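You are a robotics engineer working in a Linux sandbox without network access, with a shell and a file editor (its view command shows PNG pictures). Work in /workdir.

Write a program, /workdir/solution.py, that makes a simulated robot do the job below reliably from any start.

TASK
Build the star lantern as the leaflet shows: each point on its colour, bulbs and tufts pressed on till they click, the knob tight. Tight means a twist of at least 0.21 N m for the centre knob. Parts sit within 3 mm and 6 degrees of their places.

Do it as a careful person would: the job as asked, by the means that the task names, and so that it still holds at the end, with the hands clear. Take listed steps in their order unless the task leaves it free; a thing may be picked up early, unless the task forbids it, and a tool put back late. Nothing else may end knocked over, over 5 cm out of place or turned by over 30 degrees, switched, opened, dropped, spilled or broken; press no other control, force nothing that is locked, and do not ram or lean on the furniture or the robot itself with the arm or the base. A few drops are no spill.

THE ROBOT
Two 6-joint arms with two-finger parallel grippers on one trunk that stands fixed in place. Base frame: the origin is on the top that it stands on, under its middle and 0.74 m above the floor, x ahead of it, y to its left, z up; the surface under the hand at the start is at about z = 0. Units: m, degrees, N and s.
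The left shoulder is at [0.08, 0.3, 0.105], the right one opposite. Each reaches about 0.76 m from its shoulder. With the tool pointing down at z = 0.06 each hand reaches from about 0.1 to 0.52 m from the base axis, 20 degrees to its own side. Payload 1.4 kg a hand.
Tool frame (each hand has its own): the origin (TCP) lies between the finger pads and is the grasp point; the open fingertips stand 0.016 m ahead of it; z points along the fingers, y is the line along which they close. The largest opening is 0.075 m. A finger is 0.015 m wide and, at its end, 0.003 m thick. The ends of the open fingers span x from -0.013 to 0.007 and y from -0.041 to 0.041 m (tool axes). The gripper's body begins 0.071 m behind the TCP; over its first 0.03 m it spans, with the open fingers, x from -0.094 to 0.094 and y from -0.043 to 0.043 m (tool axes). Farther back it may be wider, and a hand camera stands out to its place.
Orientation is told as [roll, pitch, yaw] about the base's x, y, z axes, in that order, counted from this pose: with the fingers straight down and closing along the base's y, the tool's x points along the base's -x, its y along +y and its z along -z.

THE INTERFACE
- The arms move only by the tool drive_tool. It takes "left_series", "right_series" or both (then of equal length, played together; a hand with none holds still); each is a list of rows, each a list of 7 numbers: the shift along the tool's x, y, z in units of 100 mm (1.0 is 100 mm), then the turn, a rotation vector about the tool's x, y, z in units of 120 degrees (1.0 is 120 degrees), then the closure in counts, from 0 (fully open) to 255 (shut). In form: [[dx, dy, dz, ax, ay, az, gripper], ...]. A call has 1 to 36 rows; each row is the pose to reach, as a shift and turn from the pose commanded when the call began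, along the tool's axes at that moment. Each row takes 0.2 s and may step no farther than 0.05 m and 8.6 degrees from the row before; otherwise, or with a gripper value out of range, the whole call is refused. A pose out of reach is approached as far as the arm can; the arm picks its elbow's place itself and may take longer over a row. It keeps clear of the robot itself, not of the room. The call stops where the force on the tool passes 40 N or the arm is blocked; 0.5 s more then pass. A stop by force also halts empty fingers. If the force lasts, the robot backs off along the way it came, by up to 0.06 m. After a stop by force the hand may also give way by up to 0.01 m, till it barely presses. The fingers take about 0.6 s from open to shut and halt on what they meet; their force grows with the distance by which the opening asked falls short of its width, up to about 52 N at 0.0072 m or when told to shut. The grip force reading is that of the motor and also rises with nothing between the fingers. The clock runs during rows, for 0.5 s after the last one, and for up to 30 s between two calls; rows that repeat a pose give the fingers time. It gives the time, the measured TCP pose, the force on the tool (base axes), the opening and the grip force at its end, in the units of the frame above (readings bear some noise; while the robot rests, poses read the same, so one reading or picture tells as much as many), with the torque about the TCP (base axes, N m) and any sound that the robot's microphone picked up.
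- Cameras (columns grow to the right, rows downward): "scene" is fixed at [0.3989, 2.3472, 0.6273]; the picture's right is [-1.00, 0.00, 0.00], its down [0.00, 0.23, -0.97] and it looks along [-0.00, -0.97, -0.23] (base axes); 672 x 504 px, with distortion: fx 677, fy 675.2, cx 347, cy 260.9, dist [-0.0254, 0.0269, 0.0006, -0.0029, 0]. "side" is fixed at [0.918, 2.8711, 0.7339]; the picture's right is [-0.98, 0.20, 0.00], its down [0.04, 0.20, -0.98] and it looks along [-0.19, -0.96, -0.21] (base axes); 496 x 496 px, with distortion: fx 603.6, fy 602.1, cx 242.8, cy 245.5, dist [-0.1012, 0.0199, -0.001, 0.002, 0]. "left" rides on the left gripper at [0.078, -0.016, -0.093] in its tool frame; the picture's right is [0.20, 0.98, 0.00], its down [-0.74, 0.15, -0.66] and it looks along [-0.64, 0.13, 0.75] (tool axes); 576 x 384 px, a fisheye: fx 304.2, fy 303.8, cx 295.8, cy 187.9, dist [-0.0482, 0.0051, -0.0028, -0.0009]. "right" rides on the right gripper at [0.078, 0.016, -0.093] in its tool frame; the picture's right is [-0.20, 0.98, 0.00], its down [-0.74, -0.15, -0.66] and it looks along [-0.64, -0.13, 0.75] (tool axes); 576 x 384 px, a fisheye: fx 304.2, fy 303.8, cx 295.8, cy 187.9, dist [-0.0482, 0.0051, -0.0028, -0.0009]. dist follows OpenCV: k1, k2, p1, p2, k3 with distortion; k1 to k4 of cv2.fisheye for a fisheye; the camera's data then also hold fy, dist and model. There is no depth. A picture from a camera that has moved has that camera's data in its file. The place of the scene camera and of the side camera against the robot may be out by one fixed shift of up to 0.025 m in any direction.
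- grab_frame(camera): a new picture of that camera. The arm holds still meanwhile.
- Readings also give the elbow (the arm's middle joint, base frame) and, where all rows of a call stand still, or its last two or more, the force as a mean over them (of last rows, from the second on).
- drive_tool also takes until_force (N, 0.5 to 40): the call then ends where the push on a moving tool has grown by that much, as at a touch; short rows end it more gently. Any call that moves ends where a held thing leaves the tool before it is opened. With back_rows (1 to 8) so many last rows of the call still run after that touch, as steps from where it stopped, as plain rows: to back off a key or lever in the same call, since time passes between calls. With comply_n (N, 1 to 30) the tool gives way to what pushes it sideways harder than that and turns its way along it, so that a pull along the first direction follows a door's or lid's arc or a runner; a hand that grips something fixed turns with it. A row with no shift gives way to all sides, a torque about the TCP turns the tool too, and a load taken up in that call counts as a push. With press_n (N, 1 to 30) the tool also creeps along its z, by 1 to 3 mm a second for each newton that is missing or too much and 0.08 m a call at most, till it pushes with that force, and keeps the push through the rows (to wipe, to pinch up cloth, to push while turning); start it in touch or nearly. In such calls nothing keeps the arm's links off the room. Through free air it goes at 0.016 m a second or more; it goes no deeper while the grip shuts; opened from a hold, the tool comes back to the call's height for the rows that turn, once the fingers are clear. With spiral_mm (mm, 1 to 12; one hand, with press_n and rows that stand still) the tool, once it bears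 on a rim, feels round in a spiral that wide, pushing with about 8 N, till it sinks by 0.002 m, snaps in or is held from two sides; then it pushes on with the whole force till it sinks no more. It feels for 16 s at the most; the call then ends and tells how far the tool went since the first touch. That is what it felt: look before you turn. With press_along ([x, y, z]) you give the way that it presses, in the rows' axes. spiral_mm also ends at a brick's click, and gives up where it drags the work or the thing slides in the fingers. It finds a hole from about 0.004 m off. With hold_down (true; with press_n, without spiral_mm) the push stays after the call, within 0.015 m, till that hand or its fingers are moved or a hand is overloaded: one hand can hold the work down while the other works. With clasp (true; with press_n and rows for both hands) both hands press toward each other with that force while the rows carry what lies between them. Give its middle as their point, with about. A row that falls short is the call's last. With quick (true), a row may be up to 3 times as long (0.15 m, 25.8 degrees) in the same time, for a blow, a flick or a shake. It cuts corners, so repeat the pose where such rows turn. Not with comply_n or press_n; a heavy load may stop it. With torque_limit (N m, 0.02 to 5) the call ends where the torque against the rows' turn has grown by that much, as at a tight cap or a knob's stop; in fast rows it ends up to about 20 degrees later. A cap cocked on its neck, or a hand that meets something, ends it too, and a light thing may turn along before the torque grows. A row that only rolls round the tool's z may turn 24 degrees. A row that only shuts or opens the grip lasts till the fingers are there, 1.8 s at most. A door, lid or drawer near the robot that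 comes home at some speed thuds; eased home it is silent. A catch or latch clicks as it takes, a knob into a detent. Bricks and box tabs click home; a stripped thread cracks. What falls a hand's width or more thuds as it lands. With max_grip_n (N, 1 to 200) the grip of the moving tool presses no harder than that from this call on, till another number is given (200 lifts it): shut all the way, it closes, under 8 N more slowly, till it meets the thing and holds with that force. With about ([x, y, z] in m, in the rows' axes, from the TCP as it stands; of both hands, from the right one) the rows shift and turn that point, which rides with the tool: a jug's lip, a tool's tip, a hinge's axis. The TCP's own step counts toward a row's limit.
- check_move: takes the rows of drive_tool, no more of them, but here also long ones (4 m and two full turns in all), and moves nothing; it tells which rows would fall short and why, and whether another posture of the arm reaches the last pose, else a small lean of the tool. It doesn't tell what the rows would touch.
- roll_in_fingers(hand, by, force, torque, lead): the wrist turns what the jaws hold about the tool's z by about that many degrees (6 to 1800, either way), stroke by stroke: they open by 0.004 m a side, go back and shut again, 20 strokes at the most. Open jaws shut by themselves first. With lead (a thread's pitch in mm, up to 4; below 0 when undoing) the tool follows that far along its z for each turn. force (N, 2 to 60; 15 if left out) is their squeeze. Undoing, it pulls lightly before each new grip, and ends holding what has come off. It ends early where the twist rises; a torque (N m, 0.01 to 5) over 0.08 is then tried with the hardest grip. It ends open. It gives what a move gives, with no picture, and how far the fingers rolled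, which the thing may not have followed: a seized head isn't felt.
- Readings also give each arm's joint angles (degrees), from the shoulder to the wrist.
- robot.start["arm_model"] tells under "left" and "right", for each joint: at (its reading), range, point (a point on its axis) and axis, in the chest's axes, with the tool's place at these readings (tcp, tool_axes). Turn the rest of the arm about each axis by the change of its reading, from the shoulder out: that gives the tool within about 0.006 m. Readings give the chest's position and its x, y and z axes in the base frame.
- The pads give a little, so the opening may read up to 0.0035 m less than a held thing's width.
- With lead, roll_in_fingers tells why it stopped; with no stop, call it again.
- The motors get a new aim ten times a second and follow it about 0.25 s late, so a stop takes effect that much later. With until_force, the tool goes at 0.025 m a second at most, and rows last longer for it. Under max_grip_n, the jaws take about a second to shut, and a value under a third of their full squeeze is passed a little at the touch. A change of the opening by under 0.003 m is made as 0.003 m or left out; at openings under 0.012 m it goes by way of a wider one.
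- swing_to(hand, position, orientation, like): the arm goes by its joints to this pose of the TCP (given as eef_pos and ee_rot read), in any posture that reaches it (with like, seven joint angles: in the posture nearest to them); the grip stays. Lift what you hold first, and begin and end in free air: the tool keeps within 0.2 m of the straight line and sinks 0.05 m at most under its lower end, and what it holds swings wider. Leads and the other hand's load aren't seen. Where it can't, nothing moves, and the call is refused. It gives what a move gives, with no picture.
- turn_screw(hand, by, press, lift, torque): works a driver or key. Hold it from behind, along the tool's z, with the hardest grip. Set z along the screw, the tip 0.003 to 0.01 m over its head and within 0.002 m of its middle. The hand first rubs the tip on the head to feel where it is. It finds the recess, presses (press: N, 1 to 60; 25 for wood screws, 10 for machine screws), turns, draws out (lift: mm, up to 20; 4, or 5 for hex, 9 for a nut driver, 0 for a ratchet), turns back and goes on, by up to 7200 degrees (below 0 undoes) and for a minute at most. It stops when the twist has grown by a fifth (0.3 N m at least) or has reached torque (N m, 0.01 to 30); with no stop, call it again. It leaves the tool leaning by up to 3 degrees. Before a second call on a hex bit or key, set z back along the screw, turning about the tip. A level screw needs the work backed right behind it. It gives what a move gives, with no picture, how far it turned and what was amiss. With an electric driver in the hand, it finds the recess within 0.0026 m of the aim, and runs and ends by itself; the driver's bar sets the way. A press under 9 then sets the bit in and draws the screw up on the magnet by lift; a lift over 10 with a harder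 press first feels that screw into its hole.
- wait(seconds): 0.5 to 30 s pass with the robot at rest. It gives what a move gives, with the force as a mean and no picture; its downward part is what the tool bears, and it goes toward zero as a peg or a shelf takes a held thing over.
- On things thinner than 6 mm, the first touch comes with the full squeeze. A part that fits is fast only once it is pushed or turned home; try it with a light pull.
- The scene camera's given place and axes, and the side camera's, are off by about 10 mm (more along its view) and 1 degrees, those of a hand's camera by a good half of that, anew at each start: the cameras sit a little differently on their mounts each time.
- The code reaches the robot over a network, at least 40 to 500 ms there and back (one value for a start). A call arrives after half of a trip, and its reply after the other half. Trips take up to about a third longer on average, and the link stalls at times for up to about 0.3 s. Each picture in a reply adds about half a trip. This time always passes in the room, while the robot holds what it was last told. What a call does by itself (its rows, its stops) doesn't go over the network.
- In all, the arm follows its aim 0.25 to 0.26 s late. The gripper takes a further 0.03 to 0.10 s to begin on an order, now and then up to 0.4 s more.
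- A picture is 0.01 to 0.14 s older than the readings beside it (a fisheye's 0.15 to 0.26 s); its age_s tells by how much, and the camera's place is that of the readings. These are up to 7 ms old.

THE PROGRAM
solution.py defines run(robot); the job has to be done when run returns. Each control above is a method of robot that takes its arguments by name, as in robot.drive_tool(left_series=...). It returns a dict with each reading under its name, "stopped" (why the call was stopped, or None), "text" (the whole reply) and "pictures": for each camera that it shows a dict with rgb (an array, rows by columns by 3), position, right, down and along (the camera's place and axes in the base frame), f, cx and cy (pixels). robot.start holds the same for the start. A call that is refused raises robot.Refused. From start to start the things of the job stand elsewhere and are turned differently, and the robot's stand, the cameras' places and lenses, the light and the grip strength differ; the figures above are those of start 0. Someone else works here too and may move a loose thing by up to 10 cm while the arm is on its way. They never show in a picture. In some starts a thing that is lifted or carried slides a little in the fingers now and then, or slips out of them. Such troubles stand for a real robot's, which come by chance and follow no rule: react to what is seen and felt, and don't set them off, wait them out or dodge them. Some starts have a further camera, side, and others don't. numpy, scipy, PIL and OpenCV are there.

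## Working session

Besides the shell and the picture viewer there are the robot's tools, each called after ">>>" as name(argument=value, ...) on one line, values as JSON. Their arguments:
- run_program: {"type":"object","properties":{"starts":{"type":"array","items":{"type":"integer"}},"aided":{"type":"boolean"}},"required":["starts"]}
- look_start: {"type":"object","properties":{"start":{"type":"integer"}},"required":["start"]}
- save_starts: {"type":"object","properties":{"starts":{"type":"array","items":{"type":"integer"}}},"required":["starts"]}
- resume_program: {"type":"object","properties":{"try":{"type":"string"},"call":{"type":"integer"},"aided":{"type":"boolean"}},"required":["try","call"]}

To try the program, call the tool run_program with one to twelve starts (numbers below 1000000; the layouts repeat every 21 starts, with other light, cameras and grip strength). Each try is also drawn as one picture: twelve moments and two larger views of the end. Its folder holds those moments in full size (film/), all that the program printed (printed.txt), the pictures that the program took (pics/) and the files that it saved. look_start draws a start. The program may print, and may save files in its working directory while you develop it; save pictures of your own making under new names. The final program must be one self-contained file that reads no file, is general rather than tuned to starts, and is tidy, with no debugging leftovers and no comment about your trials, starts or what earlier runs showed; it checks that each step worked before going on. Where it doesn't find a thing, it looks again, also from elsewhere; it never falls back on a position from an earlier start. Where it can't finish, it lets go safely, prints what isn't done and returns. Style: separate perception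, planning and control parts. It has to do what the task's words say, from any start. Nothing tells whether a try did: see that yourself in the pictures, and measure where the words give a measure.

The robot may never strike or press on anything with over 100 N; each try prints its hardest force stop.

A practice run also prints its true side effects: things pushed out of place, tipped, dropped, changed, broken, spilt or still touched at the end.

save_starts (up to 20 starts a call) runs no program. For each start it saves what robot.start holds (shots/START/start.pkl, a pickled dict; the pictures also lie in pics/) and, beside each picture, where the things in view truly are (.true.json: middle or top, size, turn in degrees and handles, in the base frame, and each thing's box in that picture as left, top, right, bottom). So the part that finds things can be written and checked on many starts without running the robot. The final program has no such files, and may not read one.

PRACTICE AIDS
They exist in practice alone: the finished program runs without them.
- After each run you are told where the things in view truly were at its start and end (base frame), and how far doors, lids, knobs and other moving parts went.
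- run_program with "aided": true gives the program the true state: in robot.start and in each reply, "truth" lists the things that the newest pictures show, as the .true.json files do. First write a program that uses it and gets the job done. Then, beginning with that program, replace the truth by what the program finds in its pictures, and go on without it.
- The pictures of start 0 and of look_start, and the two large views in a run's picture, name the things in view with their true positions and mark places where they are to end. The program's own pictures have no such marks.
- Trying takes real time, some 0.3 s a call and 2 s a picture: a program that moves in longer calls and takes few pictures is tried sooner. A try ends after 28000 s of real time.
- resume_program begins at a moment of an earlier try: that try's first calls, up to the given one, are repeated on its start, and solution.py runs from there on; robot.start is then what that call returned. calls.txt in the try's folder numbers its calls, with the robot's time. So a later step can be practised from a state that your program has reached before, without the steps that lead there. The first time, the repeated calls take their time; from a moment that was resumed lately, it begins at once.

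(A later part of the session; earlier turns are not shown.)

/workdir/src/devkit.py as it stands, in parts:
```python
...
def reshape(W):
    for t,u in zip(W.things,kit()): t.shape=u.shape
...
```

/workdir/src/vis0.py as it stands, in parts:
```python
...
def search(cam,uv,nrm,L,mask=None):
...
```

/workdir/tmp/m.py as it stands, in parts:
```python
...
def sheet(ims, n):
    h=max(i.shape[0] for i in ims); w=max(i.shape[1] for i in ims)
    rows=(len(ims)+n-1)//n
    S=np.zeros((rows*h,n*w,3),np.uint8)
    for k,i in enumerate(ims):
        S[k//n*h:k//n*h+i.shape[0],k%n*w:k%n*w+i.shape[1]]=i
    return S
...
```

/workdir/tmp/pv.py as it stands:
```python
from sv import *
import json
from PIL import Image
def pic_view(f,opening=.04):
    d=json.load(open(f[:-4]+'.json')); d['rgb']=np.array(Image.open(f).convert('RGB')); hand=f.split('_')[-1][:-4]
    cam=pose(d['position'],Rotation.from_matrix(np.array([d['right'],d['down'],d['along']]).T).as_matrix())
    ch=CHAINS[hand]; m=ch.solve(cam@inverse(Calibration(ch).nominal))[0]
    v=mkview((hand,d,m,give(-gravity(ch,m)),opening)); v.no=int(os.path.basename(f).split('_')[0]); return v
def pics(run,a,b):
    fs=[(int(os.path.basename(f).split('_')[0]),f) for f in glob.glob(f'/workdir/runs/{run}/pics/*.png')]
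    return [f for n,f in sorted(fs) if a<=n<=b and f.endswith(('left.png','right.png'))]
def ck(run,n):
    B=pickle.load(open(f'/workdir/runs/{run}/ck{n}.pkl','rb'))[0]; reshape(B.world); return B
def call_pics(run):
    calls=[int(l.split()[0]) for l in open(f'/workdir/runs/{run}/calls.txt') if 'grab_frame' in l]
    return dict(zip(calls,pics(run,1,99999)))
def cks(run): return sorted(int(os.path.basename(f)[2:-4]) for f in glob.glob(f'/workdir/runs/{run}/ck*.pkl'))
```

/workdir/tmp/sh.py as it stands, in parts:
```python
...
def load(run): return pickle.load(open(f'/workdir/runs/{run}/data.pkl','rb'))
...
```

View /workdir/tmp/a.png

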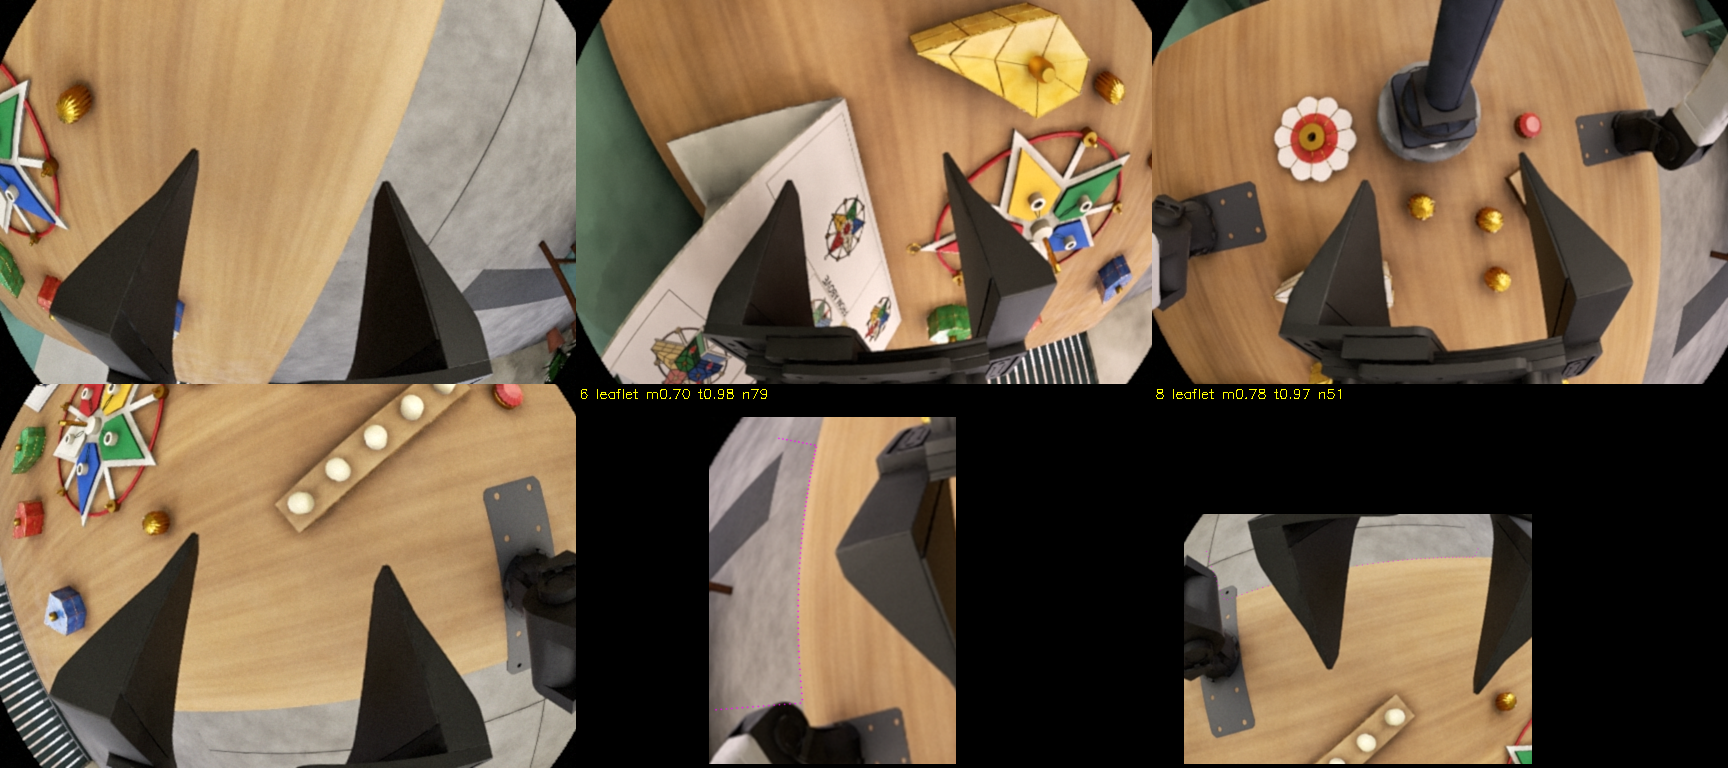

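```bash
cd /workdir/runs && python3 - <<'EOF'
import glob,re,numpy as np
for f in sorted(glob.glob('03[4-9]_*/log.txt')+glob.glob('04[0-6]_*/log.txt')):
    L=[l.strip() for l in open(f)]
    idx=[i for i,l in enumerate(L) if l.startswith('==')]+[len(L)]
    for a,b in zip(idx,idx[1:]):
        m=re.search(r'point (\w+) cost ([\d.]+) pitch (-?\d+)',L[a])
        if (m and int(m[3])>=45) or 'draw' in L[a]:
            seg=L[a+1:b]; g=[s[9:27] for s in seg if s.startswith('grip off')]; h=[s[5:45] for s in seg if s.startswith('held')]
            tr=[s[11:45] for s in seg if 'TROUBLE' in s]; sl=[s[12:52] for s in seg if s.startswith('slide? True')]
            print(f[:12],L[a][3:64].replace(' point','').replace('cost ','c').replace('pitch ','p'),g,'SHORT'*any(s.startswith('SHORT') for s in seg[:3]),tr,sl[:1])
EOF
```

```text
037_start60/ white right c10.50 p95 [ 0.27 -0.09] [ 0.28 -0 ['[-0.19  0.25  2.93']  ['the fingers did not close on the w'] []
039_start64/ draw right [ 0.76 -0.05] [-75. -60.   0.] @297 []  [] []
039_start64/ red right c8.40 p55 [ 0.68 -0.11] [ 0.21 -0.08 ['[ 0.66  1.24  5.82']  [] []
039_start64/ blue left c10.20 p65 [0.71 0.07] [ 0.26 -0.13] ['[ 0.59  0.29  8.28'] SHORT ['the fingers did not close on the b'] []
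039_start64/ blue left c11.70 p65 [0.71 0.07] [ 0.26 -0.13] ['[ 0.99  0.58 -1.29']  [] []
039_start64/ green right c8.90 p60 [ 0.73 -0.19] [ 0.26 -0. ['[ 1.76 -0.4   4.39']  [] []
039_start67/ green left c8.20 p60 [0.75 0.29] [0.41 0.42] @ ['[-0.04  0.39  1.35']  [] []
039_start69/ green left c8.90 p60 [0.73 0.28] [0.38 0.4 ] @ ['[ 0.28  0.17  4.08']  [] []
039_start70/ green left c8.60 p60 [0.72 0.28] [ 0.34 -0.01] ['[ 0.69  0.27  6.03']  [] []
041_start71/ green left c8.60 p55 [0.7  0.27] [ 0.36 -0.02] ['[-0.69  0.28  0.31']  [] []
041_start78/ green left c8.40 p55 [0.71 0.3 ] [0.46 0.39] @ ['[ 0.78  0.69  2.19']  [] []
044_start101 green left c7.80 p55 [0.73 0.3 ] [ 0.3  -0.02] ['[ 1.26  0.48  3.03']  [] []
044_start103 draw left [ 0.77 -0.04] [-105.   75.    0.] @320 [] SHORT [] []
044_start103 red left c6.90 p55 [0.67 0.03] [ 0.26 -0.14] @ ['[ 0.19 -0.33  1.92']  [] []
044_start103 blue left c8.40 p55 [0.7  0.17] [ 0.26 -0.14]  ['[-1.15 -1.6   1.62']  [] []
044_start103 green right c9.30 p65 [ 0.73 -0.18] [0.26 0.04 ['[ 0.49  0.05  1.71']  [] []
044_start104 green left c6.30 p45 [0.67 0.24] [0.45 0.4 ] @ ['[ 0.95 -0.31  3.65']  [] []
044_start85/ draw right [ 0.76 -0.05] [-90. -60.   0.] @284 []  [] []
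044_start85/ red right c6.20 p50 [ 0.68 -0.11]  @294 ['[ 0.4  -0.21  3.72']  [] []
044_start85/ blue left c10.30 p65 [0.72 0.07] [ 0.18 -0.13] ['[ 0.41 -0.68  2.26']  [] []
044_start85/ green right c8.80 p60 [ 0.74 -0.19] [ 0.27 -0. ['[ 0.58  0.01  1.62']  [] []
044_start96/ red left c4.20 p50 [0.67 0.43]  @315 ['[ 0.6   0.39  2.84']  [] []
044_start96/ green left c8.70 p55 [0.7  0.27] [0.38 0.4 ] @ ['[ 1.07  0.65  4.34']  [] []
044_start97/ green left c8.00 p55 [0.72 0.28] [0.44 0.4 ] @ ['[-0.66  0.73  1.7 ']  [] []
045_start105 green left c7.90 p55 [0.71 0.28] [0.41 0.4 ] @ ['[ 0.42 -0.05  1.78']  [] []
045_start107 green left c8.90 p60 [0.74 0.29] [0.48 0.43] @ ['[ 0.38  0.28  2.88']  [] []
045_start108 green left c10.10 p65 [0.76 0.24] [0.48 0.41]  ['[ 0.89 -0.45  2.87']  [] []
045_start109 green left c7.90 p60 [0.75 0.29] [0.41 0.42] @ ['[ 0.61  0.94 -0.81']  [] []
045_start111 green left c9.00 p60 [0.73 0.29] [0.39 0.4 ] @ ['[ 0.39 -0.4   1.95']  [] []
045_start112 green left c8.60 p60 [0.73 0.28] [ 0.34 -0.  ] ['[-0.39 -0.3   3.68']  [] []
045_start114 draw right [0.78 0.  ] [-105.  -60.    0.] @321 []  [] []
045_start114 red right c9.50 p55 [ 0.68 -0.06] [ 0.4  -0.08 ['[-0.4   0.73  5.89']  [] []
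045_start114 white left c2.60 p45 [ 0.27 -0.05]  @469 ['[ 0.05 -0.36 -2.07']  [] []
045_start114 blue left c9.60 p65 [0.77 0.18] [ 0.36 -0.08]  ['[ 0.23 -0.69  2.19'] SHORT [] []
045_start114 draw right [ 0.78 -0.11] [-120.   15.    0.] @591 []  [] []
045_start114 green right c5.90 p50 [ 0.66 -0.09] [ 0.27 -0. ['[ 0.36  0.88  2.93']  [] []
045_start116 red left c3.10 p45 [0.64 0.4 ]  @346 ['[0.17 1.12 2.65 0.']  [] []
045_start116 green left c8.70 p60 [0.73 0.31] [0.38 0.38] @ ['[-0.06 -0.06 -1.37']  [] []
045_start121 draw right [ 0.76 -0.05] [-90. -60.   0.] @327 []  [] []
045_start121 red right c8.10 p55 [ 0.67 -0.11] [ 0.25 -0.07 ['[-0.43  0.45  3.14']  [] []
045_start121 white left c2.90 p45 [ 0.13 -0.1 ]  @397 ['[ 0.53 -0.49  2.19']  [] []
045_start121 blue left c10.30 p65 [0.73 0.08] [ 0.25 -0.11] ['[-0.46 -0.86 -0.1 ']  [] ['[-1.2   0.42  2.63 -0.24  0.04 -0.82]']
045_start121 green right c9.30 p65 [ 0.73 -0.17] [ 0.25 -0. ['[ 0.81  0.31  5.82']  [] []
045_start123 green left c7.00 p50 [0.69 0.26] [0.36 0.39] @ ['[-0.07  0.53  2.9 ']  [] []
046_start114 draw left [0.79 0.01] [-120.  -60.    0.] @338 [] SHORT ['stopped in row 10 (left hand): the'] []
046_start114 draw right [ 0.81 -0.  ] [-135.  -30.    0.] @349 [] SHORT [] []
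046_start114 red left c9.00 p55 [ 0.67 -0.03] [ 0.32 -0.04] ['[ 3.36 -1.98  4.43'] SHORT ['the fingers did not close on the r'] []
046_start114 red right c9.10 p55 [ 0.67 -0.03] [ 0.41 -0.04 ['[ 1.25  0.05  2.55']  [] []
046_start114 blue left c10.40 p65 [0.77 0.18] [ 0.27 -0.08] ['[ 1.63  0.41 -0.43']  [] []
046_start114 draw right [ 0.78 -0.1 ] [-120.    0.    0.] @576 []  [] []
046_start114 green right c5.70 p50 [ 0.66 -0.11] [ 0.32 -0. ['[ 0.86  0.03  3.48']  [] []
046_start127 draw right [ 0.76 -0.04] [-75. -60.   0.] @303 []  [] []
046_start127 red right c8.30 p55 [ 0.68 -0.1 ] [0.4  0.15]  ['[ 0.24 -0.18  2.55']  [] []
046_start127 blue left c10.30 p65 [0.72 0.08] [0.4  0.15] @ ['[0.4  0.33 2.34 0.']  [] []
046_start127 green right c8.90 p60 [ 0.74 -0.17] [ 0.26 -0. ['[ 0.06  0.23  0.88']  ['stopped in row 6 (right hand): the'] ['[ 0.09  0.45  3.85 -0.28 -0.87  1.09]']
046_start127 green right c6.30 p45 [ 0.64 -0.13] [ 0.26 -0. ['[ 1.57  0.3   1.24']  [] []
046_start135 draw left [0.76 0.  ] [-120.  -60.    0.] @305 []  [] []
046_start135 red right c8.80 p55 [ 0.64 -0.05] [ 0.38 -0.04 ['[ 0.67  0.15  5.48']  [] []
046_start135 blue left c10.50 p65 [0.75 0.18] [ 0.38 -0.04] ['[ 0.36 -0.65  0.3 ']  ['stopped in row 5 (left hand): the '] []
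046_start135 blue left c11.00 p60 [0.75 0.19] [ 0.25 -0.09] ['[ 0.44  0.54  3.7 '] SHORT ['the fingers did not close on the b'] []
046_start135 blue left c12.60 p60 [0.75 0.18] [ 0.25 -0.09] []  ['stopped in row 1 (left hand): the '] []
046_start135 blue left c14.10 p60 [0.75 0.18] [ 0.25 -0.09] [] SHORT ['stopped in row 20 (left hand): the'] []
046_start135 blue left c16.50 p65 [0.75 0.18] [ 0.25 -0.09] ['[ 0.38 -0.92  2.83']  [] []
046_start135 draw right [ 0.76 -0.11] [-90.   0.   0.] @561 []  [] []
046_start135 green right c6.70 p55 [ 0.68 -0.13] [ 0.29 -0. ['[ 0.02  0.71 -1.11']  [] []
046_start142 draw right [ 0.76 -0.05] [-90. -60.   0.] @299 []  [] []
046_start142 red right c8.90 p55 [ 0.67 -0.11] [ 0.25 -0.11 ['[-1.45 -0.49  2.77']  [] []
046_start142 white left c2.70 p45 [ 0.13 -0.1 ]  @366 ['[ 0.24 -0.2   2.18']  ['stopped in row 9 (left hand): the '] []
046_start142 white right c2.70 p45 [ 0.25 -0.11]  @450 ['[ 1.13  0.89  5.17']  ['stopped in row 6 (right hand): the'] []
046_start142 white left c2.90 p55 [0.21 0.04]  @562 ['[ 0.33 -0.52  2.08']  ['the fingers did not close on the w'] []
046_start142 white left c3.60 p45 [0.21 0.04]  @592 ['[ 0.89 -0.91  2.02']  ['the fingers did not close on the w', 'the white point is not to be seen ', 'the white point is not to be seen ', 'the white point is not to be seen ', 'the white point is not to be seen '] []
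046_start142 white left c4.50 p55 [0.21 0.04]  @1046 ['[-0.68 -0.04  0.28']  ['the fingers did not close on the w', 'the white point is not to be seen '] []
046_start142 white left c4.70 p65 [0.21 0.04]  @1210 ['[ 0.47 -0.37  1.16']  ['the fingers did not close on the w', 'the white point is not to be seen ', 'the white point is not to be seen ', 'the white point is not to be seen ', 'the white point is not to be seen ', 'the white point is not to be seen '] []
046_start145 draw left [ 0.8  -0.04] [-135.  -30.    0.] @321 [] SHORT ['the red point is not where it was '] []
046_start145 draw right [ 0.79 -0.05] [-120.   60.    0.] @365 []  [] []
046_start145 red left c6.40 p55 [0.67 0.  ] [ 0.42 -0.01] @ ['[-0.89 -0.07  1.38']  [] []
046_start145 blue left c7.80 p55 [0.73 0.16] [ 0.15 -0.1 ]  ['[ 0.27 -0.57  4.5 ']  [] []
046_start145 draw right [ 0.76 -0.13] [-105.   45.    0.] @555 []  [] []
046_start145 green right c7.20 p50 [ 0.66 -0.1 ] [ 0.24 -0. ['[ 0.03 -0.    2.11']  [] ['[ 0.58  0.49  2.27 -0.9  -0.54  0.54]']
```

```bash
cd /workdir/runs && awk '/== white point/{p=1} /@704/{exit} p' 046_start142/log.txt | grep -v "fit #.*good1\|trim\|miss \|  seat " | cut -c1-170 | head -90; ls 046_start142 | grep insp | tr '\n' ' '
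```

```text
  == white point left cost 2.70 pitch 45 [ 0.13 -0.1 ]  @366
  grip off [ 0.24 -0.2   2.18  0.46  0.26 -0.03] 
  opening 0.0146 51.80 
  STOP stopped in row 9 (left hand): the held thing left the tool; the commanded pose is now the measured one 
  !! TROUBLE stopped in row 9 (left hand): the held thing left the tool; the commanded pose is now the measured one @377
  !! knocked away [] @387
   find white point 4 views [array([132., -95.,  -0.,   0.])] True [0.23 0.21 0.15] 4s
   find white point 4 views [array([132., -96.,  -0.,   0.])] True [0.2  0.19 0.14] 5s
  == white point right cost 3.70 pitch 35 [ 0.13 -0.1 ]  @397
  grip off [ 0.95  1.64  5.57  0.21 -0.76  2.  ] 
  opening 0.0146 41.10 
  held [ 4.86 -0.1   3.46  1.53  0.65  2.32] 
  !! TROUBLE there is no free way for the arm @419
  !! TROUBLE there is no free way for the arm @421
  set down [-1.3  -0.61 -0.61 -1.26  1.03  0.97] 
  !! knocked away [] @440
   find white point 4 views [array([ 249., -107.,   -0.,    0.])] True [0.19 0.17 0.11] 5s
   find white point 4 views [array([ 249., -108.,    0.,    0.])] True [0.23 0.21 0.17] 6s
  == white point right cost 2.70 pitch 45 [ 0.25 -0.11]  @450
   fit #456 red point good0 m0.86 t0.16 n113 [-0.84 -0.16 -0.3  -0.16 -0.08 -0.  ]
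   fit #474 red point good0 m0.91 t0.13 n109 [-0.39  0.08 -0.42 -0.48  0.01 -0.04]
  grip off [ 1.13  0.89  5.17 -1.42 -0.6   2.11] 
  opening 0.0146 41.30 
  held [4.8  0.52 2.72 1.03 0.32 2.01] 
  STOP stopped in row 6 (right hand): the held thing left the tool; the commanded pose is now the measured one 
  !! TROUBLE stopped in row 6 (right hand): the held thing left the tool; the commanded pose is now the measured one @479
   fit #483 tuft good0 m0.49 t0.52 n51 [ 0.71 -0.24  2.89  0.95  0.87  0.96]
   fit #483 tuft good0 m0.47 t0.31 n51 [-0.28 -1.4   1.    0.02  0.61  0.64]
   fit #483 tuft good0 m0.51 t0.06 n51 [-3.4  -0.26 -4.84 -0.77  0.86  1.  ]
  !! knocked away [] @489
   find white point 4 views [] False [-0.08 -0.64 -0.68] 3s
   fit #495 tuft good0 m0.60 t0.32 n52 [ 0.42  3.   -3.56  0.52 -0.44  0.03]
   fit #483 tuft good0 m0.47 t0.52 n51 [ 1.15 -0.28  4.43  0.98  1.    1.12]
   fit #493 tuft good0 m0.52 t0.57 n50 [ 0.06 -1.39  4.42  0.09 -0.17 -0.3 ]
   fit #483 tuft good0 m0.49 t0.31 n51 [-0.44 -1.33  1.23  0.01  0.65  0.67]
   fit #493 tuft good0 m0.18 t0.63 n51 [ 0.28  0.54 -2.36  0.08  0.09  0.19]
   fit #495 tuft good0 m0.51 t0.07 n51 [-3.36 -2.05 -4.69 -1.31  0.83 -0.4 ]
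   fit #495 tuft good0 m0.31 t0.07 n51 [-1.93  5.47 -9.72  2.9  -0.78  0.07]
   fit #483 tuft good0 m0.47 t0.06 n51 [-3.57 -0.1  -4.81 -0.65  0.85  0.95]
   fit #493 tuft good0 m0.34 t0.13 n50 [-0.32 -1.2   4.83 -0.1  -0.06  0.18]
  !! knocked away ['tuft', 'tuft', 'tuft'] @497
   find white point 8 views [] False [-0.76 -0.77 -0.77] 5s
   find tuft 8 views [array([284.,  43.,  -0.,   0.])] False [0.04 0.02 0.02 0.02 0.01] 14s
   find tuft 4 views [] False [-0.06 -0.06 -0.07] 9s
  SHORT [ 0.56  2.14 -3.75  0.09  0.07 -0.66] 
   fit #522 knob good0 m0.08 t0.06 n75 [-0.15 -0.19  0.13 -0.03 -0.06 -0.06]
  !! knocked away [] @530
   find white point 12 views [array([211.,  41.,  13.,  29.])] True [ 0.03  0.03 -0.7 ] 7s
   find white point 4 views [array([211.,  44.,  16.,  30.])] True [ 0.08  0.08 -0.76] 8s
  == slide right [ 0.46 -0.05] [-60. -10.   0.] @538
  grip off [-0.9   0.51 -1.13  0.09  0.49  0.17] 
  opening 0.0076 22.30 
   find frame 1 views  True [ 0.12  0.12 -0.85] 2s
  == white point left cost 2.90 pitch 55 [0.21 0.04]  @562
  grip off [ 0.33 -0.52  2.08  0.49  0.36 -0.24] 
  opening 0.0000 39.60 
  !! TROUBLE the fingers did not close on the white point @572
  !! knocked away [] @582
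   find white point 4 views [array([213.,  43.,  14.,  27.])] True [ 0.08  0.08 -0.05] 8s
   find white point 4 views [array([212.,  44.,  16.,  30.])] True [ 0.08  0.08 -0.71] 9s
  == white point left cost 3.60 pitch 45 [0.21 0.04]  @592
  grip off [ 0.89 -0.91  2.02  0.45  0.19  0.22] 
  opening 0.0000 0.1000 
  !! TROUBLE the fingers did not close on the white point @602
  !! knocked away [] @612
   find white point 4 views [] False [-0.63 -0.63 -0.66] 4s
  !! knocked away [] @620
   find white point 8 views [] False [-0.61 -0.65 -0.65] 6s
  !! knocked away [] @644
   find white point 12 views [] False [-0.65 -0.7  -0.72] 8s
  !! knocked away [] @660
   find white point 20 views [] False [-0.01 -0.7  -0.73] 11s
   fit #672 knob good0 m0.56 t0.47 n75 [12.06  0.91 11.58  0.   -0.95  0.09]
  !! knocked away [] @676
   find white point 24 views [] False [-0.03 -0.3  -0.65] 13s
  !! TROUBLE the white point is not to be seen @676
   fit #700 rosette good0 m0.32 t0.32 n72 [-4.53  0.49  3.03  0.23  0.13  0.22]
insp_0396.pkl insp_0449.pkl insp_0505.pkl insp_0538.pkl insp_0591.pkl insp_0744.pkl insp_0901.pkl insp_0930.pkl insp_0946.pkl insp_0984.pkl insp_1020.pkl insp_1045.pkl insp_1184.pkl insp_1209.pkl insp_1395.pkl insp_1436.pkl insp_1548.pkl 
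```

```bash
cd /workdir && cat tmp/cs.py tmp/sv.py; sed -n '/^def point_shape/,/^def rosette_shape/p' parts/20_shapes.py; sed -n 1,110p parts/20_shapes.py
```

```text
from pv import *
from m import sheet
def draw(W,v,text=''):
    im=np.ascontiguousarray(np.asarray(v.raw[1]['rgb'])[:,:,::-1])
    for t in W.things:
        if t.pose is None or t.kind in('leaflet','block') or (t.holder and t.holder!=v.hand): continue
        P=W.relative(v,t)[0]; pts=apply(P,t.shape.edges(inverse(P)[:3,3])[0]); ok=~hidden(apply(inverse(P),pts),inverse(P)[:3,3],t.shape.faces); ok[ok]=~W.cover(v,t)(pts[ok]) if ok.any() else False
        for u in v.picture.project(pts[ok&(pts[:,2]>0)]): cv2.circle(im,(int(u[0]*16),int(u[1]*16)),12,(255,0,255),-1,cv2.LINE_AA,4)
    cv2.putText(im,text,(3,14),0,.5,(0,255,255),1); return im
if __name__=='__main__':
    ims=[]
    for f in sys.argv[1:]:
        W,raw,i=pickle.load(open('/workdir/runs/'+f,'rb')); reshape(W); v=mkview(raw); ims.append(draw(W,v,f[-20:])); print(f,v.motors/DEG,v.lag/DEG,W.arms[v.hand].errors[6:24]/DEG)
    cv2.imwrite('a.png',sheet(ims,2))
import sys; sys.path[:0]=['/workdir/src']
from devkit import *
import devkit, copy, glob
devkit.QUIET[0]=1; lantern.log_fit=lambda *a:None; lantern.find=devkit._find
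def mkview(raw):
    h,d,m,l,o=raw; v=View(h,Picture(d),m,l,o); v.raw=raw; v.no=0; return v
def truth_of(DATA):
    T=[]
    for _,tr in DATA:
        tr=tr.get('things') if isinstance(tr,dict) else tr
        for t in tr or []:
            n=t['name']; k=n.split()[0]+' point' if 'point' in n else KIND.get(n)
            if not k: continue
            c=np.array(t['centre'])
            if k not in('bulb','tuft'): T=[x for x in T if x[0]!=k]
            T=[x for x in T if x[0]!=k or np.linalg.norm(x[1]['centre']-c)>.01]+[(k,t)]
    return T
def load(s):
    MARK,W1,DATA=pickle.load(open(f'/workdir/runs/034_start{s}/survey.pkl','rb'))
    return MARK,W1,DATA,truth_of(DATA)
def err(W,T,name,p):
    A=tpose(dict(T)['frame'])@inverse(W.things[0].pose)
    return min([np.linalg.norm((A@p-tpose(t))[:2,3])*1000 for k,t in T if k==name]+[999])
STARTS=[42,43,44,46,47,49,51,52,55,56,58,59]
if __name__=='__main__':
  for s in map(int,sys.argv[1:]):
    MARK,W1,DATA,T=load(s); W=MARK['world']; f=MARK['first']
    views=[mkview(r) for r,_ in DATA[f-MARK['nviews']:f+9]][-24:]
    print(s,len(DATA),f,MARK['last'],'truth',len(T),'final:',[(t.name,round(e)) for t in W1.things if t.name in SEATS for e in [999 if t.pose is None else err(W1,T,t.name,t.pose)] if e>7])
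    for name in SEATS:
        th=[t for t in W.things if t.name==name]; t=th[0]; out=[]
        for place in itertools.islice(candidates(W,views,t,AREA),len(th)+4):
            b=W.snapshot(); sc=votes(W,views,t.shape.spots+t.shape.halo,place[None])[0]
            W.put(t,place,NEW_SPREAD*[1,1,1,1,1,not t.shape.round]); F=[]
            lantern.log_fit=lambda w,v,tt,fit:F.append(fit)
            a,r=confirm(W,views,t); e=err(W,T,name,t.pose); sc2=votes(W,views,t.shape.spots+t.shape.halo,t.pose[None])[0]
            out.append(f"{'T' if e<8 else 'F'} v{sc:.2f}/{sc2:.2f} {a}:{r} m{np.mean([x.match for x in F]+[0]*(not F)):.2f} t{np.mean([x.tint for x in F]+[0]*(not F)):.2f}"); W.restore(b)
        print('   ',name[:6],' | '.join(out))
def point_shape(colour):
    """A star point: origin under its grip, x toward its tip."""
    shape = Shape(4, crispness=0.68)
    shape.solid(prism(POINT, 0, POINT_TOP))
    shape.rounds.append((prism(POINT, 0, POINT_TOP), colour))
    shape.line(level(POINT, POINT_TOP))
    shape.turned([(7.85, POINT_TOP), (7.85, 58.6), (5.2, 63.4)], None)
    shape.paint(along(level(np.array(POINT) * 0.75, POINT_TOP), 12 * MM)[0], colour)
    shape.paint(along(level(POINT, POINT_TOP * 0.25), 20 * MM)[0], colour)
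    shape.paint(along(level(np.array(POINT) * 0.5, 0), 14 * MM)[0], "dark")
    for side in np.roll(POINT, -1, axis=0) - POINT:
        shape.topple(90 * DEG, bearing(side) - 90 * DEG)
    return shape


def bulb_shape():
    """A bulb: origin at the end of its stem."""
    shape = Shape(2, True)
    shape.turned([(8.9, 10), (9, 27.4), (7.2, 30.6), (3.5, 32.6)], "white")
    shape.solid(lathe([(5, 0), (5, 10)], count=8))
    shape.paint(lathe([(7, 10), (9, 18), (9, 25), (5, 31.5)], count=6), "white")
    shape.underside = Shape(2)
    shape.underside.turned([(4.2, 0), (5, 1), (5, 10)], None)
    for tilt in (90, 157, 180):
        shape.topple(tilt * DEG)
    return shape


def tuft_shape():
    shape = Shape(2.5, True)
    shape.turned([(12.5, 0.85), (14, 18.7), (11.1, 25.8), (2, 29.8)], "yellow", rims=[(3, 0.85)])
    shape.paint(lathe([(7, 0.85), (13, 6), (13.7, 14), (11.5, 24), (5, 27.7)], count=6), "yellow")
    shape.paint(lathe([(1, 0.85)], count=4), "dark")
    shape.topple(90 * DEG)
    shape.topple(180 * DEG)
    return shape


def knob_shape():
    shape = Shape(2.5, True)
    shape.turned([(14.9, 0), (14.9, 8)], "yellow")
    shape.turned([(14.9, 8), (14.9, 15), (7.9, 21.5)], "red")
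    shape.paint(lathe([(12, 17.7), (5, 21.5)], count=8), "red")
    shape.paint(lathe([(14.9, 4), (10, 0)], count=8), "yellow")
    shape.topple(90 * DEG)
    shape.topple(180 * DEG)
    return shape


def rosette_shape():


# =============================================================================
# Models of the parts and of the hand
# =============================================================================

COLOURS = ("wood", "white", "red", "yellow", "green", "blue", "dark")
ARM_COLOURS = ("red", "white", "blue", "green", "yellow")


def circle(radius, z=0.0, count=24, centre=(0, 0)):
    a = np.arange(count) * 2 * np.pi / count
    return np.c_[centre[0] + radius * np.cos(a), centre[1] + radius * np.sin(a), np.full(count, z)]


def lathe(profile, centre=(0, 0), count=24):
    """Points of a turned body; profile and centre are given in millimetres."""
    return np.vstack([circle(r, z, count, centre) for r, z in profile]) * MM


def level(outline, z):
    return np.c_[outline, np.full(len(outline), z)] * MM


def prism(outline, low, high):
    return np.vstack([level(outline, low), level(outline, high)])


def along(corners, spacing, closed=True):
    """Evenly spaced points on a polyline, and its direction at each."""
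    corners = np.vstack([corners, corners[:1]]) if closed else np.asarray(corners)
    steps = np.diff(corners, axis=0)
    ends = np.r_[0, np.cumsum(np.linalg.norm(steps, axis=1))]
    count = max(int(ends[-1] / spacing), 1)
    at = (np.arange(count) + 0.5) * ends[-1] / count
    i = np.searchsorted(ends, at) - 1
    return corners[i] + unit(steps[i]) * (at - ends[i])[:, None], unit(steps[i])


def half_spaces(cloud):
    """The faces of a convex cloud as rows (normal, offset), negative inside."""
    return np.unique(ConvexHull(cloud).equations.round(6), axis=0)


def outline(cloud, eye):
    """The corners of a convex cloud's silhouette, anticlockwise as the eye sees it."""
    rays = cloud - eye
    ahead = unit(rays.mean(0))
    across = unit(np.cross(ahead, np.roll(ahead, 1) * [1, -1, 1] + 0.01))
    flat = rays @ np.c_[across, np.cross(across, ahead)] / (rays @ ahead)[:, None]
    return cloud[cv2.convexHull((flat * 1000).astype(np.float32), returnPoints=False)[:, 0]]


def footprint(cloud, spacing):
    """Points round a convex cloud's outline on the table."""
    return along(outline(cloud * [1, 1, 0], UP), spacing)[0]


def cover_of(cloud):
    """Points spread over the patch of the table that lies under a convex cloud."""
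    rim = footprint(cloud, 12 * MM)
    return np.vstack([rim, (rim[::2] + rim.mean(0)) / 2])


class Shape:
    """What a thing looks like and what room it takes, in its own axes.

    crispness is the share of its edges that a picture has to bear out;
    rests are the poses in which it may lie over the origin once it has fallen over;
    underside is a shape whose edges count only in a view from below or from the side.
    """

    def __init__(self, spacing, round_about_z=False, crispness=0.55):
        self.spacing, self.round, self.crispness = spacing * MM, round_about_z, crispness
        self.bodies, self.faces, self.rounds, self.lines, self.spots, self.halo, self.rests = ([] for _ in range(7))
        self.underside = None

    def solid(self, cloud):
        self.bodies.append(cloud)
        self.faces.append(half_spaces(cloud))

    def turned(self, profile, colour, centre=(0, 0), rims=()):
        """Adds a convex turned body that is seen by its silhouette and its rims."""
        self.solid(lathe(profile, centre, 8))
        self.rounds.append((lathe(profile, centre, 32), colour))
        for rim in rims:
            self.line(lathe([rim], centre, 32), spacing=3 * MM)

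    def line(self, corners, colour=None, closed=True, spacing=None):
        """Adds an edge; with a colour, that colour lies on its left."""
        self.lines.append((*along(corners, spacing or self.spacing, closed), colour))

    def paint(self, points, colour):
        self.spots.append((np.asarray(points), colour))

    def surround(self, points):
        """Adds places that show bare wood while the thing stands by itself."""
        self.halo.append((points, "wood"))

    def topple(self, tilt, side=0.0):
        """Adds a rest in which the shape is tilted toward the side with that bearing."""
        rot = turn(1, tilt) @ turn(2, -side)
        low, high = np.percentile(np.vstack(self.bodies) @ rot.T, (0, 100), axis=0)
        self.rests.append(pose(-np.r_[(low + high)[:2] / 2, low[2]], rot))

    @cached_property
    def corners(self):
        return np.vstack(self.bodies)

    @cached_property
```

```bash
cd /workdir/tmp && cat m.py; python - <<'EOF'
from cs import *
W,raws,i,area,tr=pickle.load(open('/workdir/runs/046_start142/insp_0591.pkl','rb')); reshape(W)
ims=[np.ascontiguousarray(np.asarray(r[1]['rgb'])[:,:,::-1]) for r in raws]
cv2.imwrite('a.png',cv2.resize(sheet(ims,2),None,fx=1.4,fy=1.4,interpolation=cv2.INTER_CUBIC))
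EOF
```

```text
import pickle, numpy as np, cv2, sys, json
def sheet(ims, n):
    h=max(i.shape[0] for i in ims); w=max(i.shape[1] for i in ims)
    rows=(len(ims)+n-1)//n
    S=np.zeros((rows*h,n*w,3),np.uint8)
    for k,i in enumerate(ims):
        S[k//n*h:k//n*h+i.shape[0],k%n*w:k%n*w+i.shape[1]]=i
    return S
if __name__=='__main__':
    D=[pickle.load(open(f'shots/{s}/start.pkl','rb')) for s in range(20)]
    for a in range(0,20,4):
        ims=[]
        for s in range(a,a+4):
            p=D[s]['pictures']
            for c in ['left','right']:
                im=p[c]['rgb'][:,:,::-1].copy(); cv2.putText(im,f'{s} {c}',(10,20),0,0.7,(0,255,255),2); ims.append(im)
            ims.append(cv2.resize(p['scene']['rgb'][:,:,::-1],(512,384)))
        cv2.imwrite(f'tmp/s{a}.png',sheet(ims,3))
    for s in range(20):
        p=D[s]['pictures']
        print(s,p['scene']['position'],p['scene']['rgb'].shape,p['left']['rgb'].shape,p['left']['f'],p['left']['model'], 'side' in p and p['side']['position'], D[s]['left_eef_pos'],D[s]['right_eef_pos'],D[s]['chest position'])
```

View /workdir/tmp/a.png

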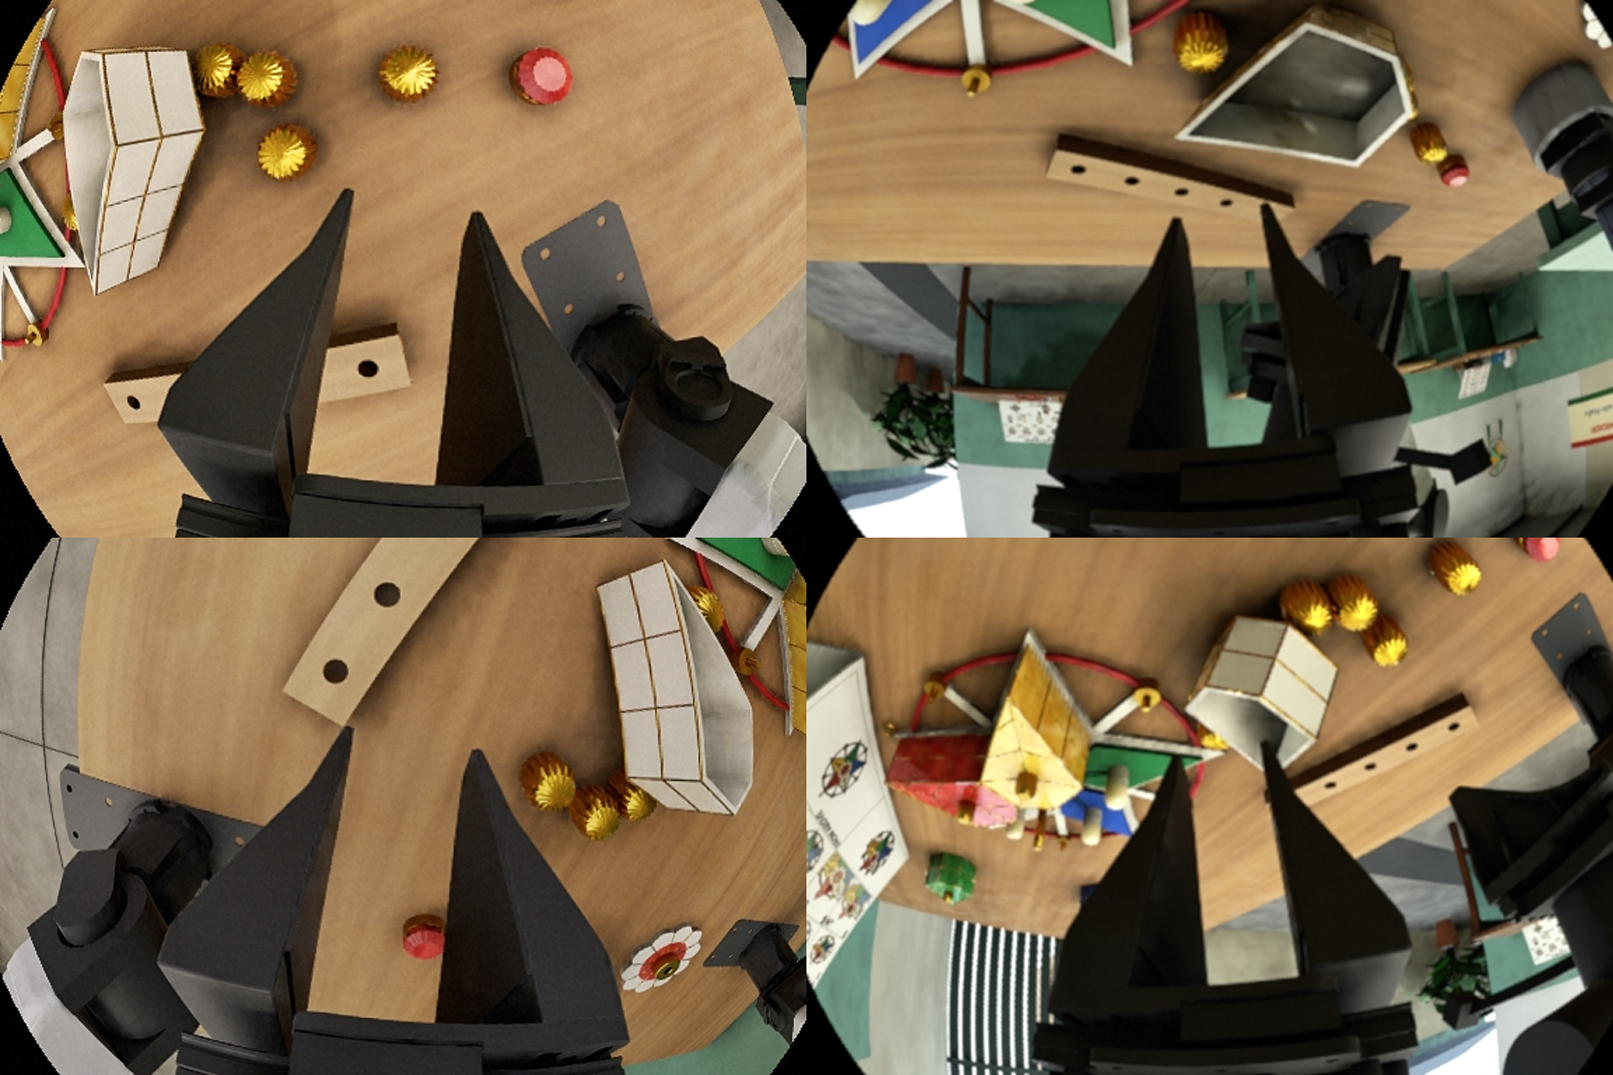

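```bash
cd /workdir/runs && python3 - <<'EOF'
import glob,re
n=0
for f in sorted(glob.glob('03[6-9]_*/log.txt')+glob.glob('04[0-6]_*/log.txt')):
    L=[l.strip() for l in open(f)]; cur=''; ev=[]
    if any('DROP' in l for l in L): continue
    for l in L:
        if l.startswith('=='): cur=l[3:].split(' cost')[0]
        if l.startswith('STOP') and 'left the tool' in l: ev.append('OUT '+cur+' r'+l.split()[4])
        if l.startswith('slide? True'): ev.append('slide '+cur)
    n+=1
    if ev: print(f[:13],ev)
print(n)
EOF
sed -n 140,422p ../parts/40_world.py | head -150
```

```text
039_start70/l ['slide yellow point left']
044_start103/ ['slide tuft right']
044_start104/ ['OUT green point left r5']
044_start85/l ['slide white point right']
045_start114/ ['slide bulb left', 'slide bulb left']
045_start115/ ['slide rosette left']
045_start121/ ['slide blue point left']
046_start127/ ['slide green point right', 'OUT green point right r6']
046_start135/ ['OUT blue point left r5']
046_start136/ ['OUT rosette left r6']
046_start142/ ['OUT white point left r9', 'OUT white point right r6']
046_start145/ ['slide green point right']
35
    return (picture.colours[colours, v, u].sum() + 2 * 0.7) / (len(points) + 2)


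# =============================================================================
# Perception: one estimate of the arms' errors and of where things are
# =============================================================================

STIFFNESS = np.array([80.0, 80, 80, 10, 10, 10])
FLEX = np.array([0.03, 0.03, 0.03, 0.2, 0.2, 0.2]) * DEG
SLACK = np.array([0.26, 0.33, 0.33, 0.14, 0.16, 0.12]) * DEG
SLACK_TORQUE = np.array([0.5, 0.5, 0.5, 0.17, 0.17, 0.17])


def gravity(chain, q):
    """The torque that the arm's weight puts on each joint."""
    places, rots = chain.links(q)
    masses = [(1.24, (places[0] + places[1]) / 2), (0.85, places[1] + rots[2] @ [-0.054, 0, 0.12]),
              (0.46, places[2] + rots[3] @ [0, 0, 0.055]), (0.35, places[3] + rots[4] @ [0, 0, 0.036]),
              (0.7, places[3] + rots[5] @ [0, 0, 0.09])]
    torque = np.zeros(6)
    for link, (mass, centre) in enumerate(masses, 2):
        torque[:link] -= 9.81 * mass * chain.jacobian(q, centre)[2, :link]
    return torque


def give(torque):
    """How far each link stays behind its motor under a motor torque."""
    return FLEX * torque + SLACK * np.tanh(torque / SLACK_TORQUE)


class Calibration:
    """How an arm's true links and camera differ from what its motors read."""

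    BASE, OFFSET, GIVE, WOBBLE, MOUNT = slice(0, 6), slice(6, 12), slice(12, 18), slice(18, 24), slice(24, 30)
    SPREAD = np.r_[0.012, 0.006, 0.002, np.array([0.25, 0.2, 0.01, 0.7, 0.6, 1.0, 3.0, 2.0, 3.5]) * DEG, [0.3] * 6,
                   np.array([0.04, 0.03, 0.03, 0.05, 0.05, 0.05]) * DEG, 0.006, 0.004, 0.006, [0.45 * DEG] * 3]

    def __init__(self, chain):
        self.chain, side = chain, chain.side
        axes = np.array([[0.203 * side, 0.979, 0], [-0.7385, 0.153 * side, -0.6567], [-0.643, 0.133 * side, 0.754]])
        self.nominal = pose([0.078, -0.016 * side, -0.093], Rotation.from_matrix(axes.T).as_matrix())
        self.errors = np.zeros(30)
        self.errors[self.BASE] = 0, 0, -0.002, 0, -0.85 * DEG, 0

    @property
    def base(self):
        return nudged(pose(self.chain.base), self.errors[self.BASE]) @ pose(-self.chain.base)

    @property
    def mount(self):
        return nudged(self.nominal, self.errors[self.MOUNT])

    def lead(self, lag):
        """Link angles less motor angles, while the links give by lag."""
        return self.errors[self.OFFSET] + self.errors[self.WOBBLE] - lag * (1 + self.errors[self.GIVE])

    def tool(self, angles):
        return self.base @ self.chain.tool(angles)

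    def solve(self, tool):
        return self.chain.solve(inverse(self.base) @ tool, self.errors[self.OFFSET])

    def tool_slopes(self, motors, lag):
        """The tool's twist per unit of each error."""
        angles = motors + self.lead(lag)
        jacobian = self.chain.jacobian(angles)
        base = carry(self.chain.tool(angles)[:3, 3] - self.chain.base)
        return np.hstack([base, jacobian, -jacobian * lag, jacobian, np.zeros((6, 6))])


def carry(arm):
    """Carries a twist over to a point that lies arm away on the same body."""
    out = np.eye(6)
    out[:3, 3:] = np.cross(np.eye(3), arm).T
    return out


def both(rot):
    return np.kron(np.eye(2), rot)


class View:
    """A picture together with the state of the arm that took it."""

    def __init__(self, hand, picture, motors, lag, opening):
        self.hand, self.picture, self.motors, self.lag, self.opening = hand, picture, motors, lag, opening
        self.mask = None


class Thing:
    """A part: its pose is in the base frame, or in the tool's axes while a hand holds it."""

    def __init__(self, kind, shape, colour=None):
        self.kind, self.shape, self.colour = kind, shape, colour
        self.name = f"{colour} {kind}" if colour else kind
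        self.pose = self.home = self.holder = self.seat = self.slot = None
        self.mounted = []

    @property
    def landmarks(self):
        """The large pieces by which the thing is located."""
        return [self] + [part for part in self.mounted if part.kind == "point"]


# How far a picture's fit of a kind is trusted: across and along the view per metre of distance, and in turn.
BLUR = {"frame": (0.0004, 0.001, 0.03), "point": (0.002, 0.006, 0.5), "hand": (0.001, 0.004, 0.1),
        "leaflet": (0.02, 0.05, 3.0)}
SMALL_BLUR = (0.003, 0.05, 3.0)
PLAY = np.array([0.6 * MM, 0.6 * MM, 0.4 * MM, 0.2 * DEG, 0.2 * DEG, 0.7 * DEG])


def blur_of(kind, place):
    across, depth, angle = BLUR.get(kind, SMALL_BLUR)
    at = place[:3, 3]
    blur = np.diag([across ** 2 * (at @ at)] * 3 + [(angle * DEG) ** 2] * 3)
    blur[:3, :3] += depth ** 2 * np.outer(at, at)
    return blur


class World:
    """A Kalman filter over both arms' errors and the poses of all things."""

    def __init__(self, things):
        self.things = things
        self.arms = {hand: Calibration(chain) for hand, chain in CHAINS.items()}
        self.slots = {hand: slice(30 * i, 30 * i + 30) for i, hand in enumerate(CHAINS)}
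        for i, thing in enumerate(things):
            thing.slot = slice(60 + 6 * i, 66 + 6 * i)
        self.cov = np.diag(np.r_[Calibration.SPREAD, Calibration.SPREAD, np.zeros(6 * len(things))] ** 2)
        self.last_motors = {}

    def standing(self, but=None):
        """The things whose places are known, apart from those in a hand."""
        return [thing for thing in self.things if thing.pose is not None and not thing.holder and thing is not but]

    def put(self, thing, place, spread, holder=None):
        """Sets a thing's pose anew; spread holds the deviations of its twist."""
        thing.pose, thing.holder = place, holder
        self.cov[thing.slot] = self.cov[:, thing.slot] = 0
        for part in thing.mounted:
            self.attach(part, thing, part.seat)
        self.loosen(thing, spread)

    def put_on(self, part, thing, seat, spread):
        """Sets a part's pose anew, given in a thing's axes."""
        part.pose, part.holder = thing.pose @ seat, None
        link = carry(part.pose[:3, 3] - thing.pose[:3, 3])
        self.cov[part.slot] = link @ self.cov[thing.slot]
        self.cov[:, part.slot] = self.cov[:, thing.slot] @ link.T
        self.loosen(part, spread)
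```

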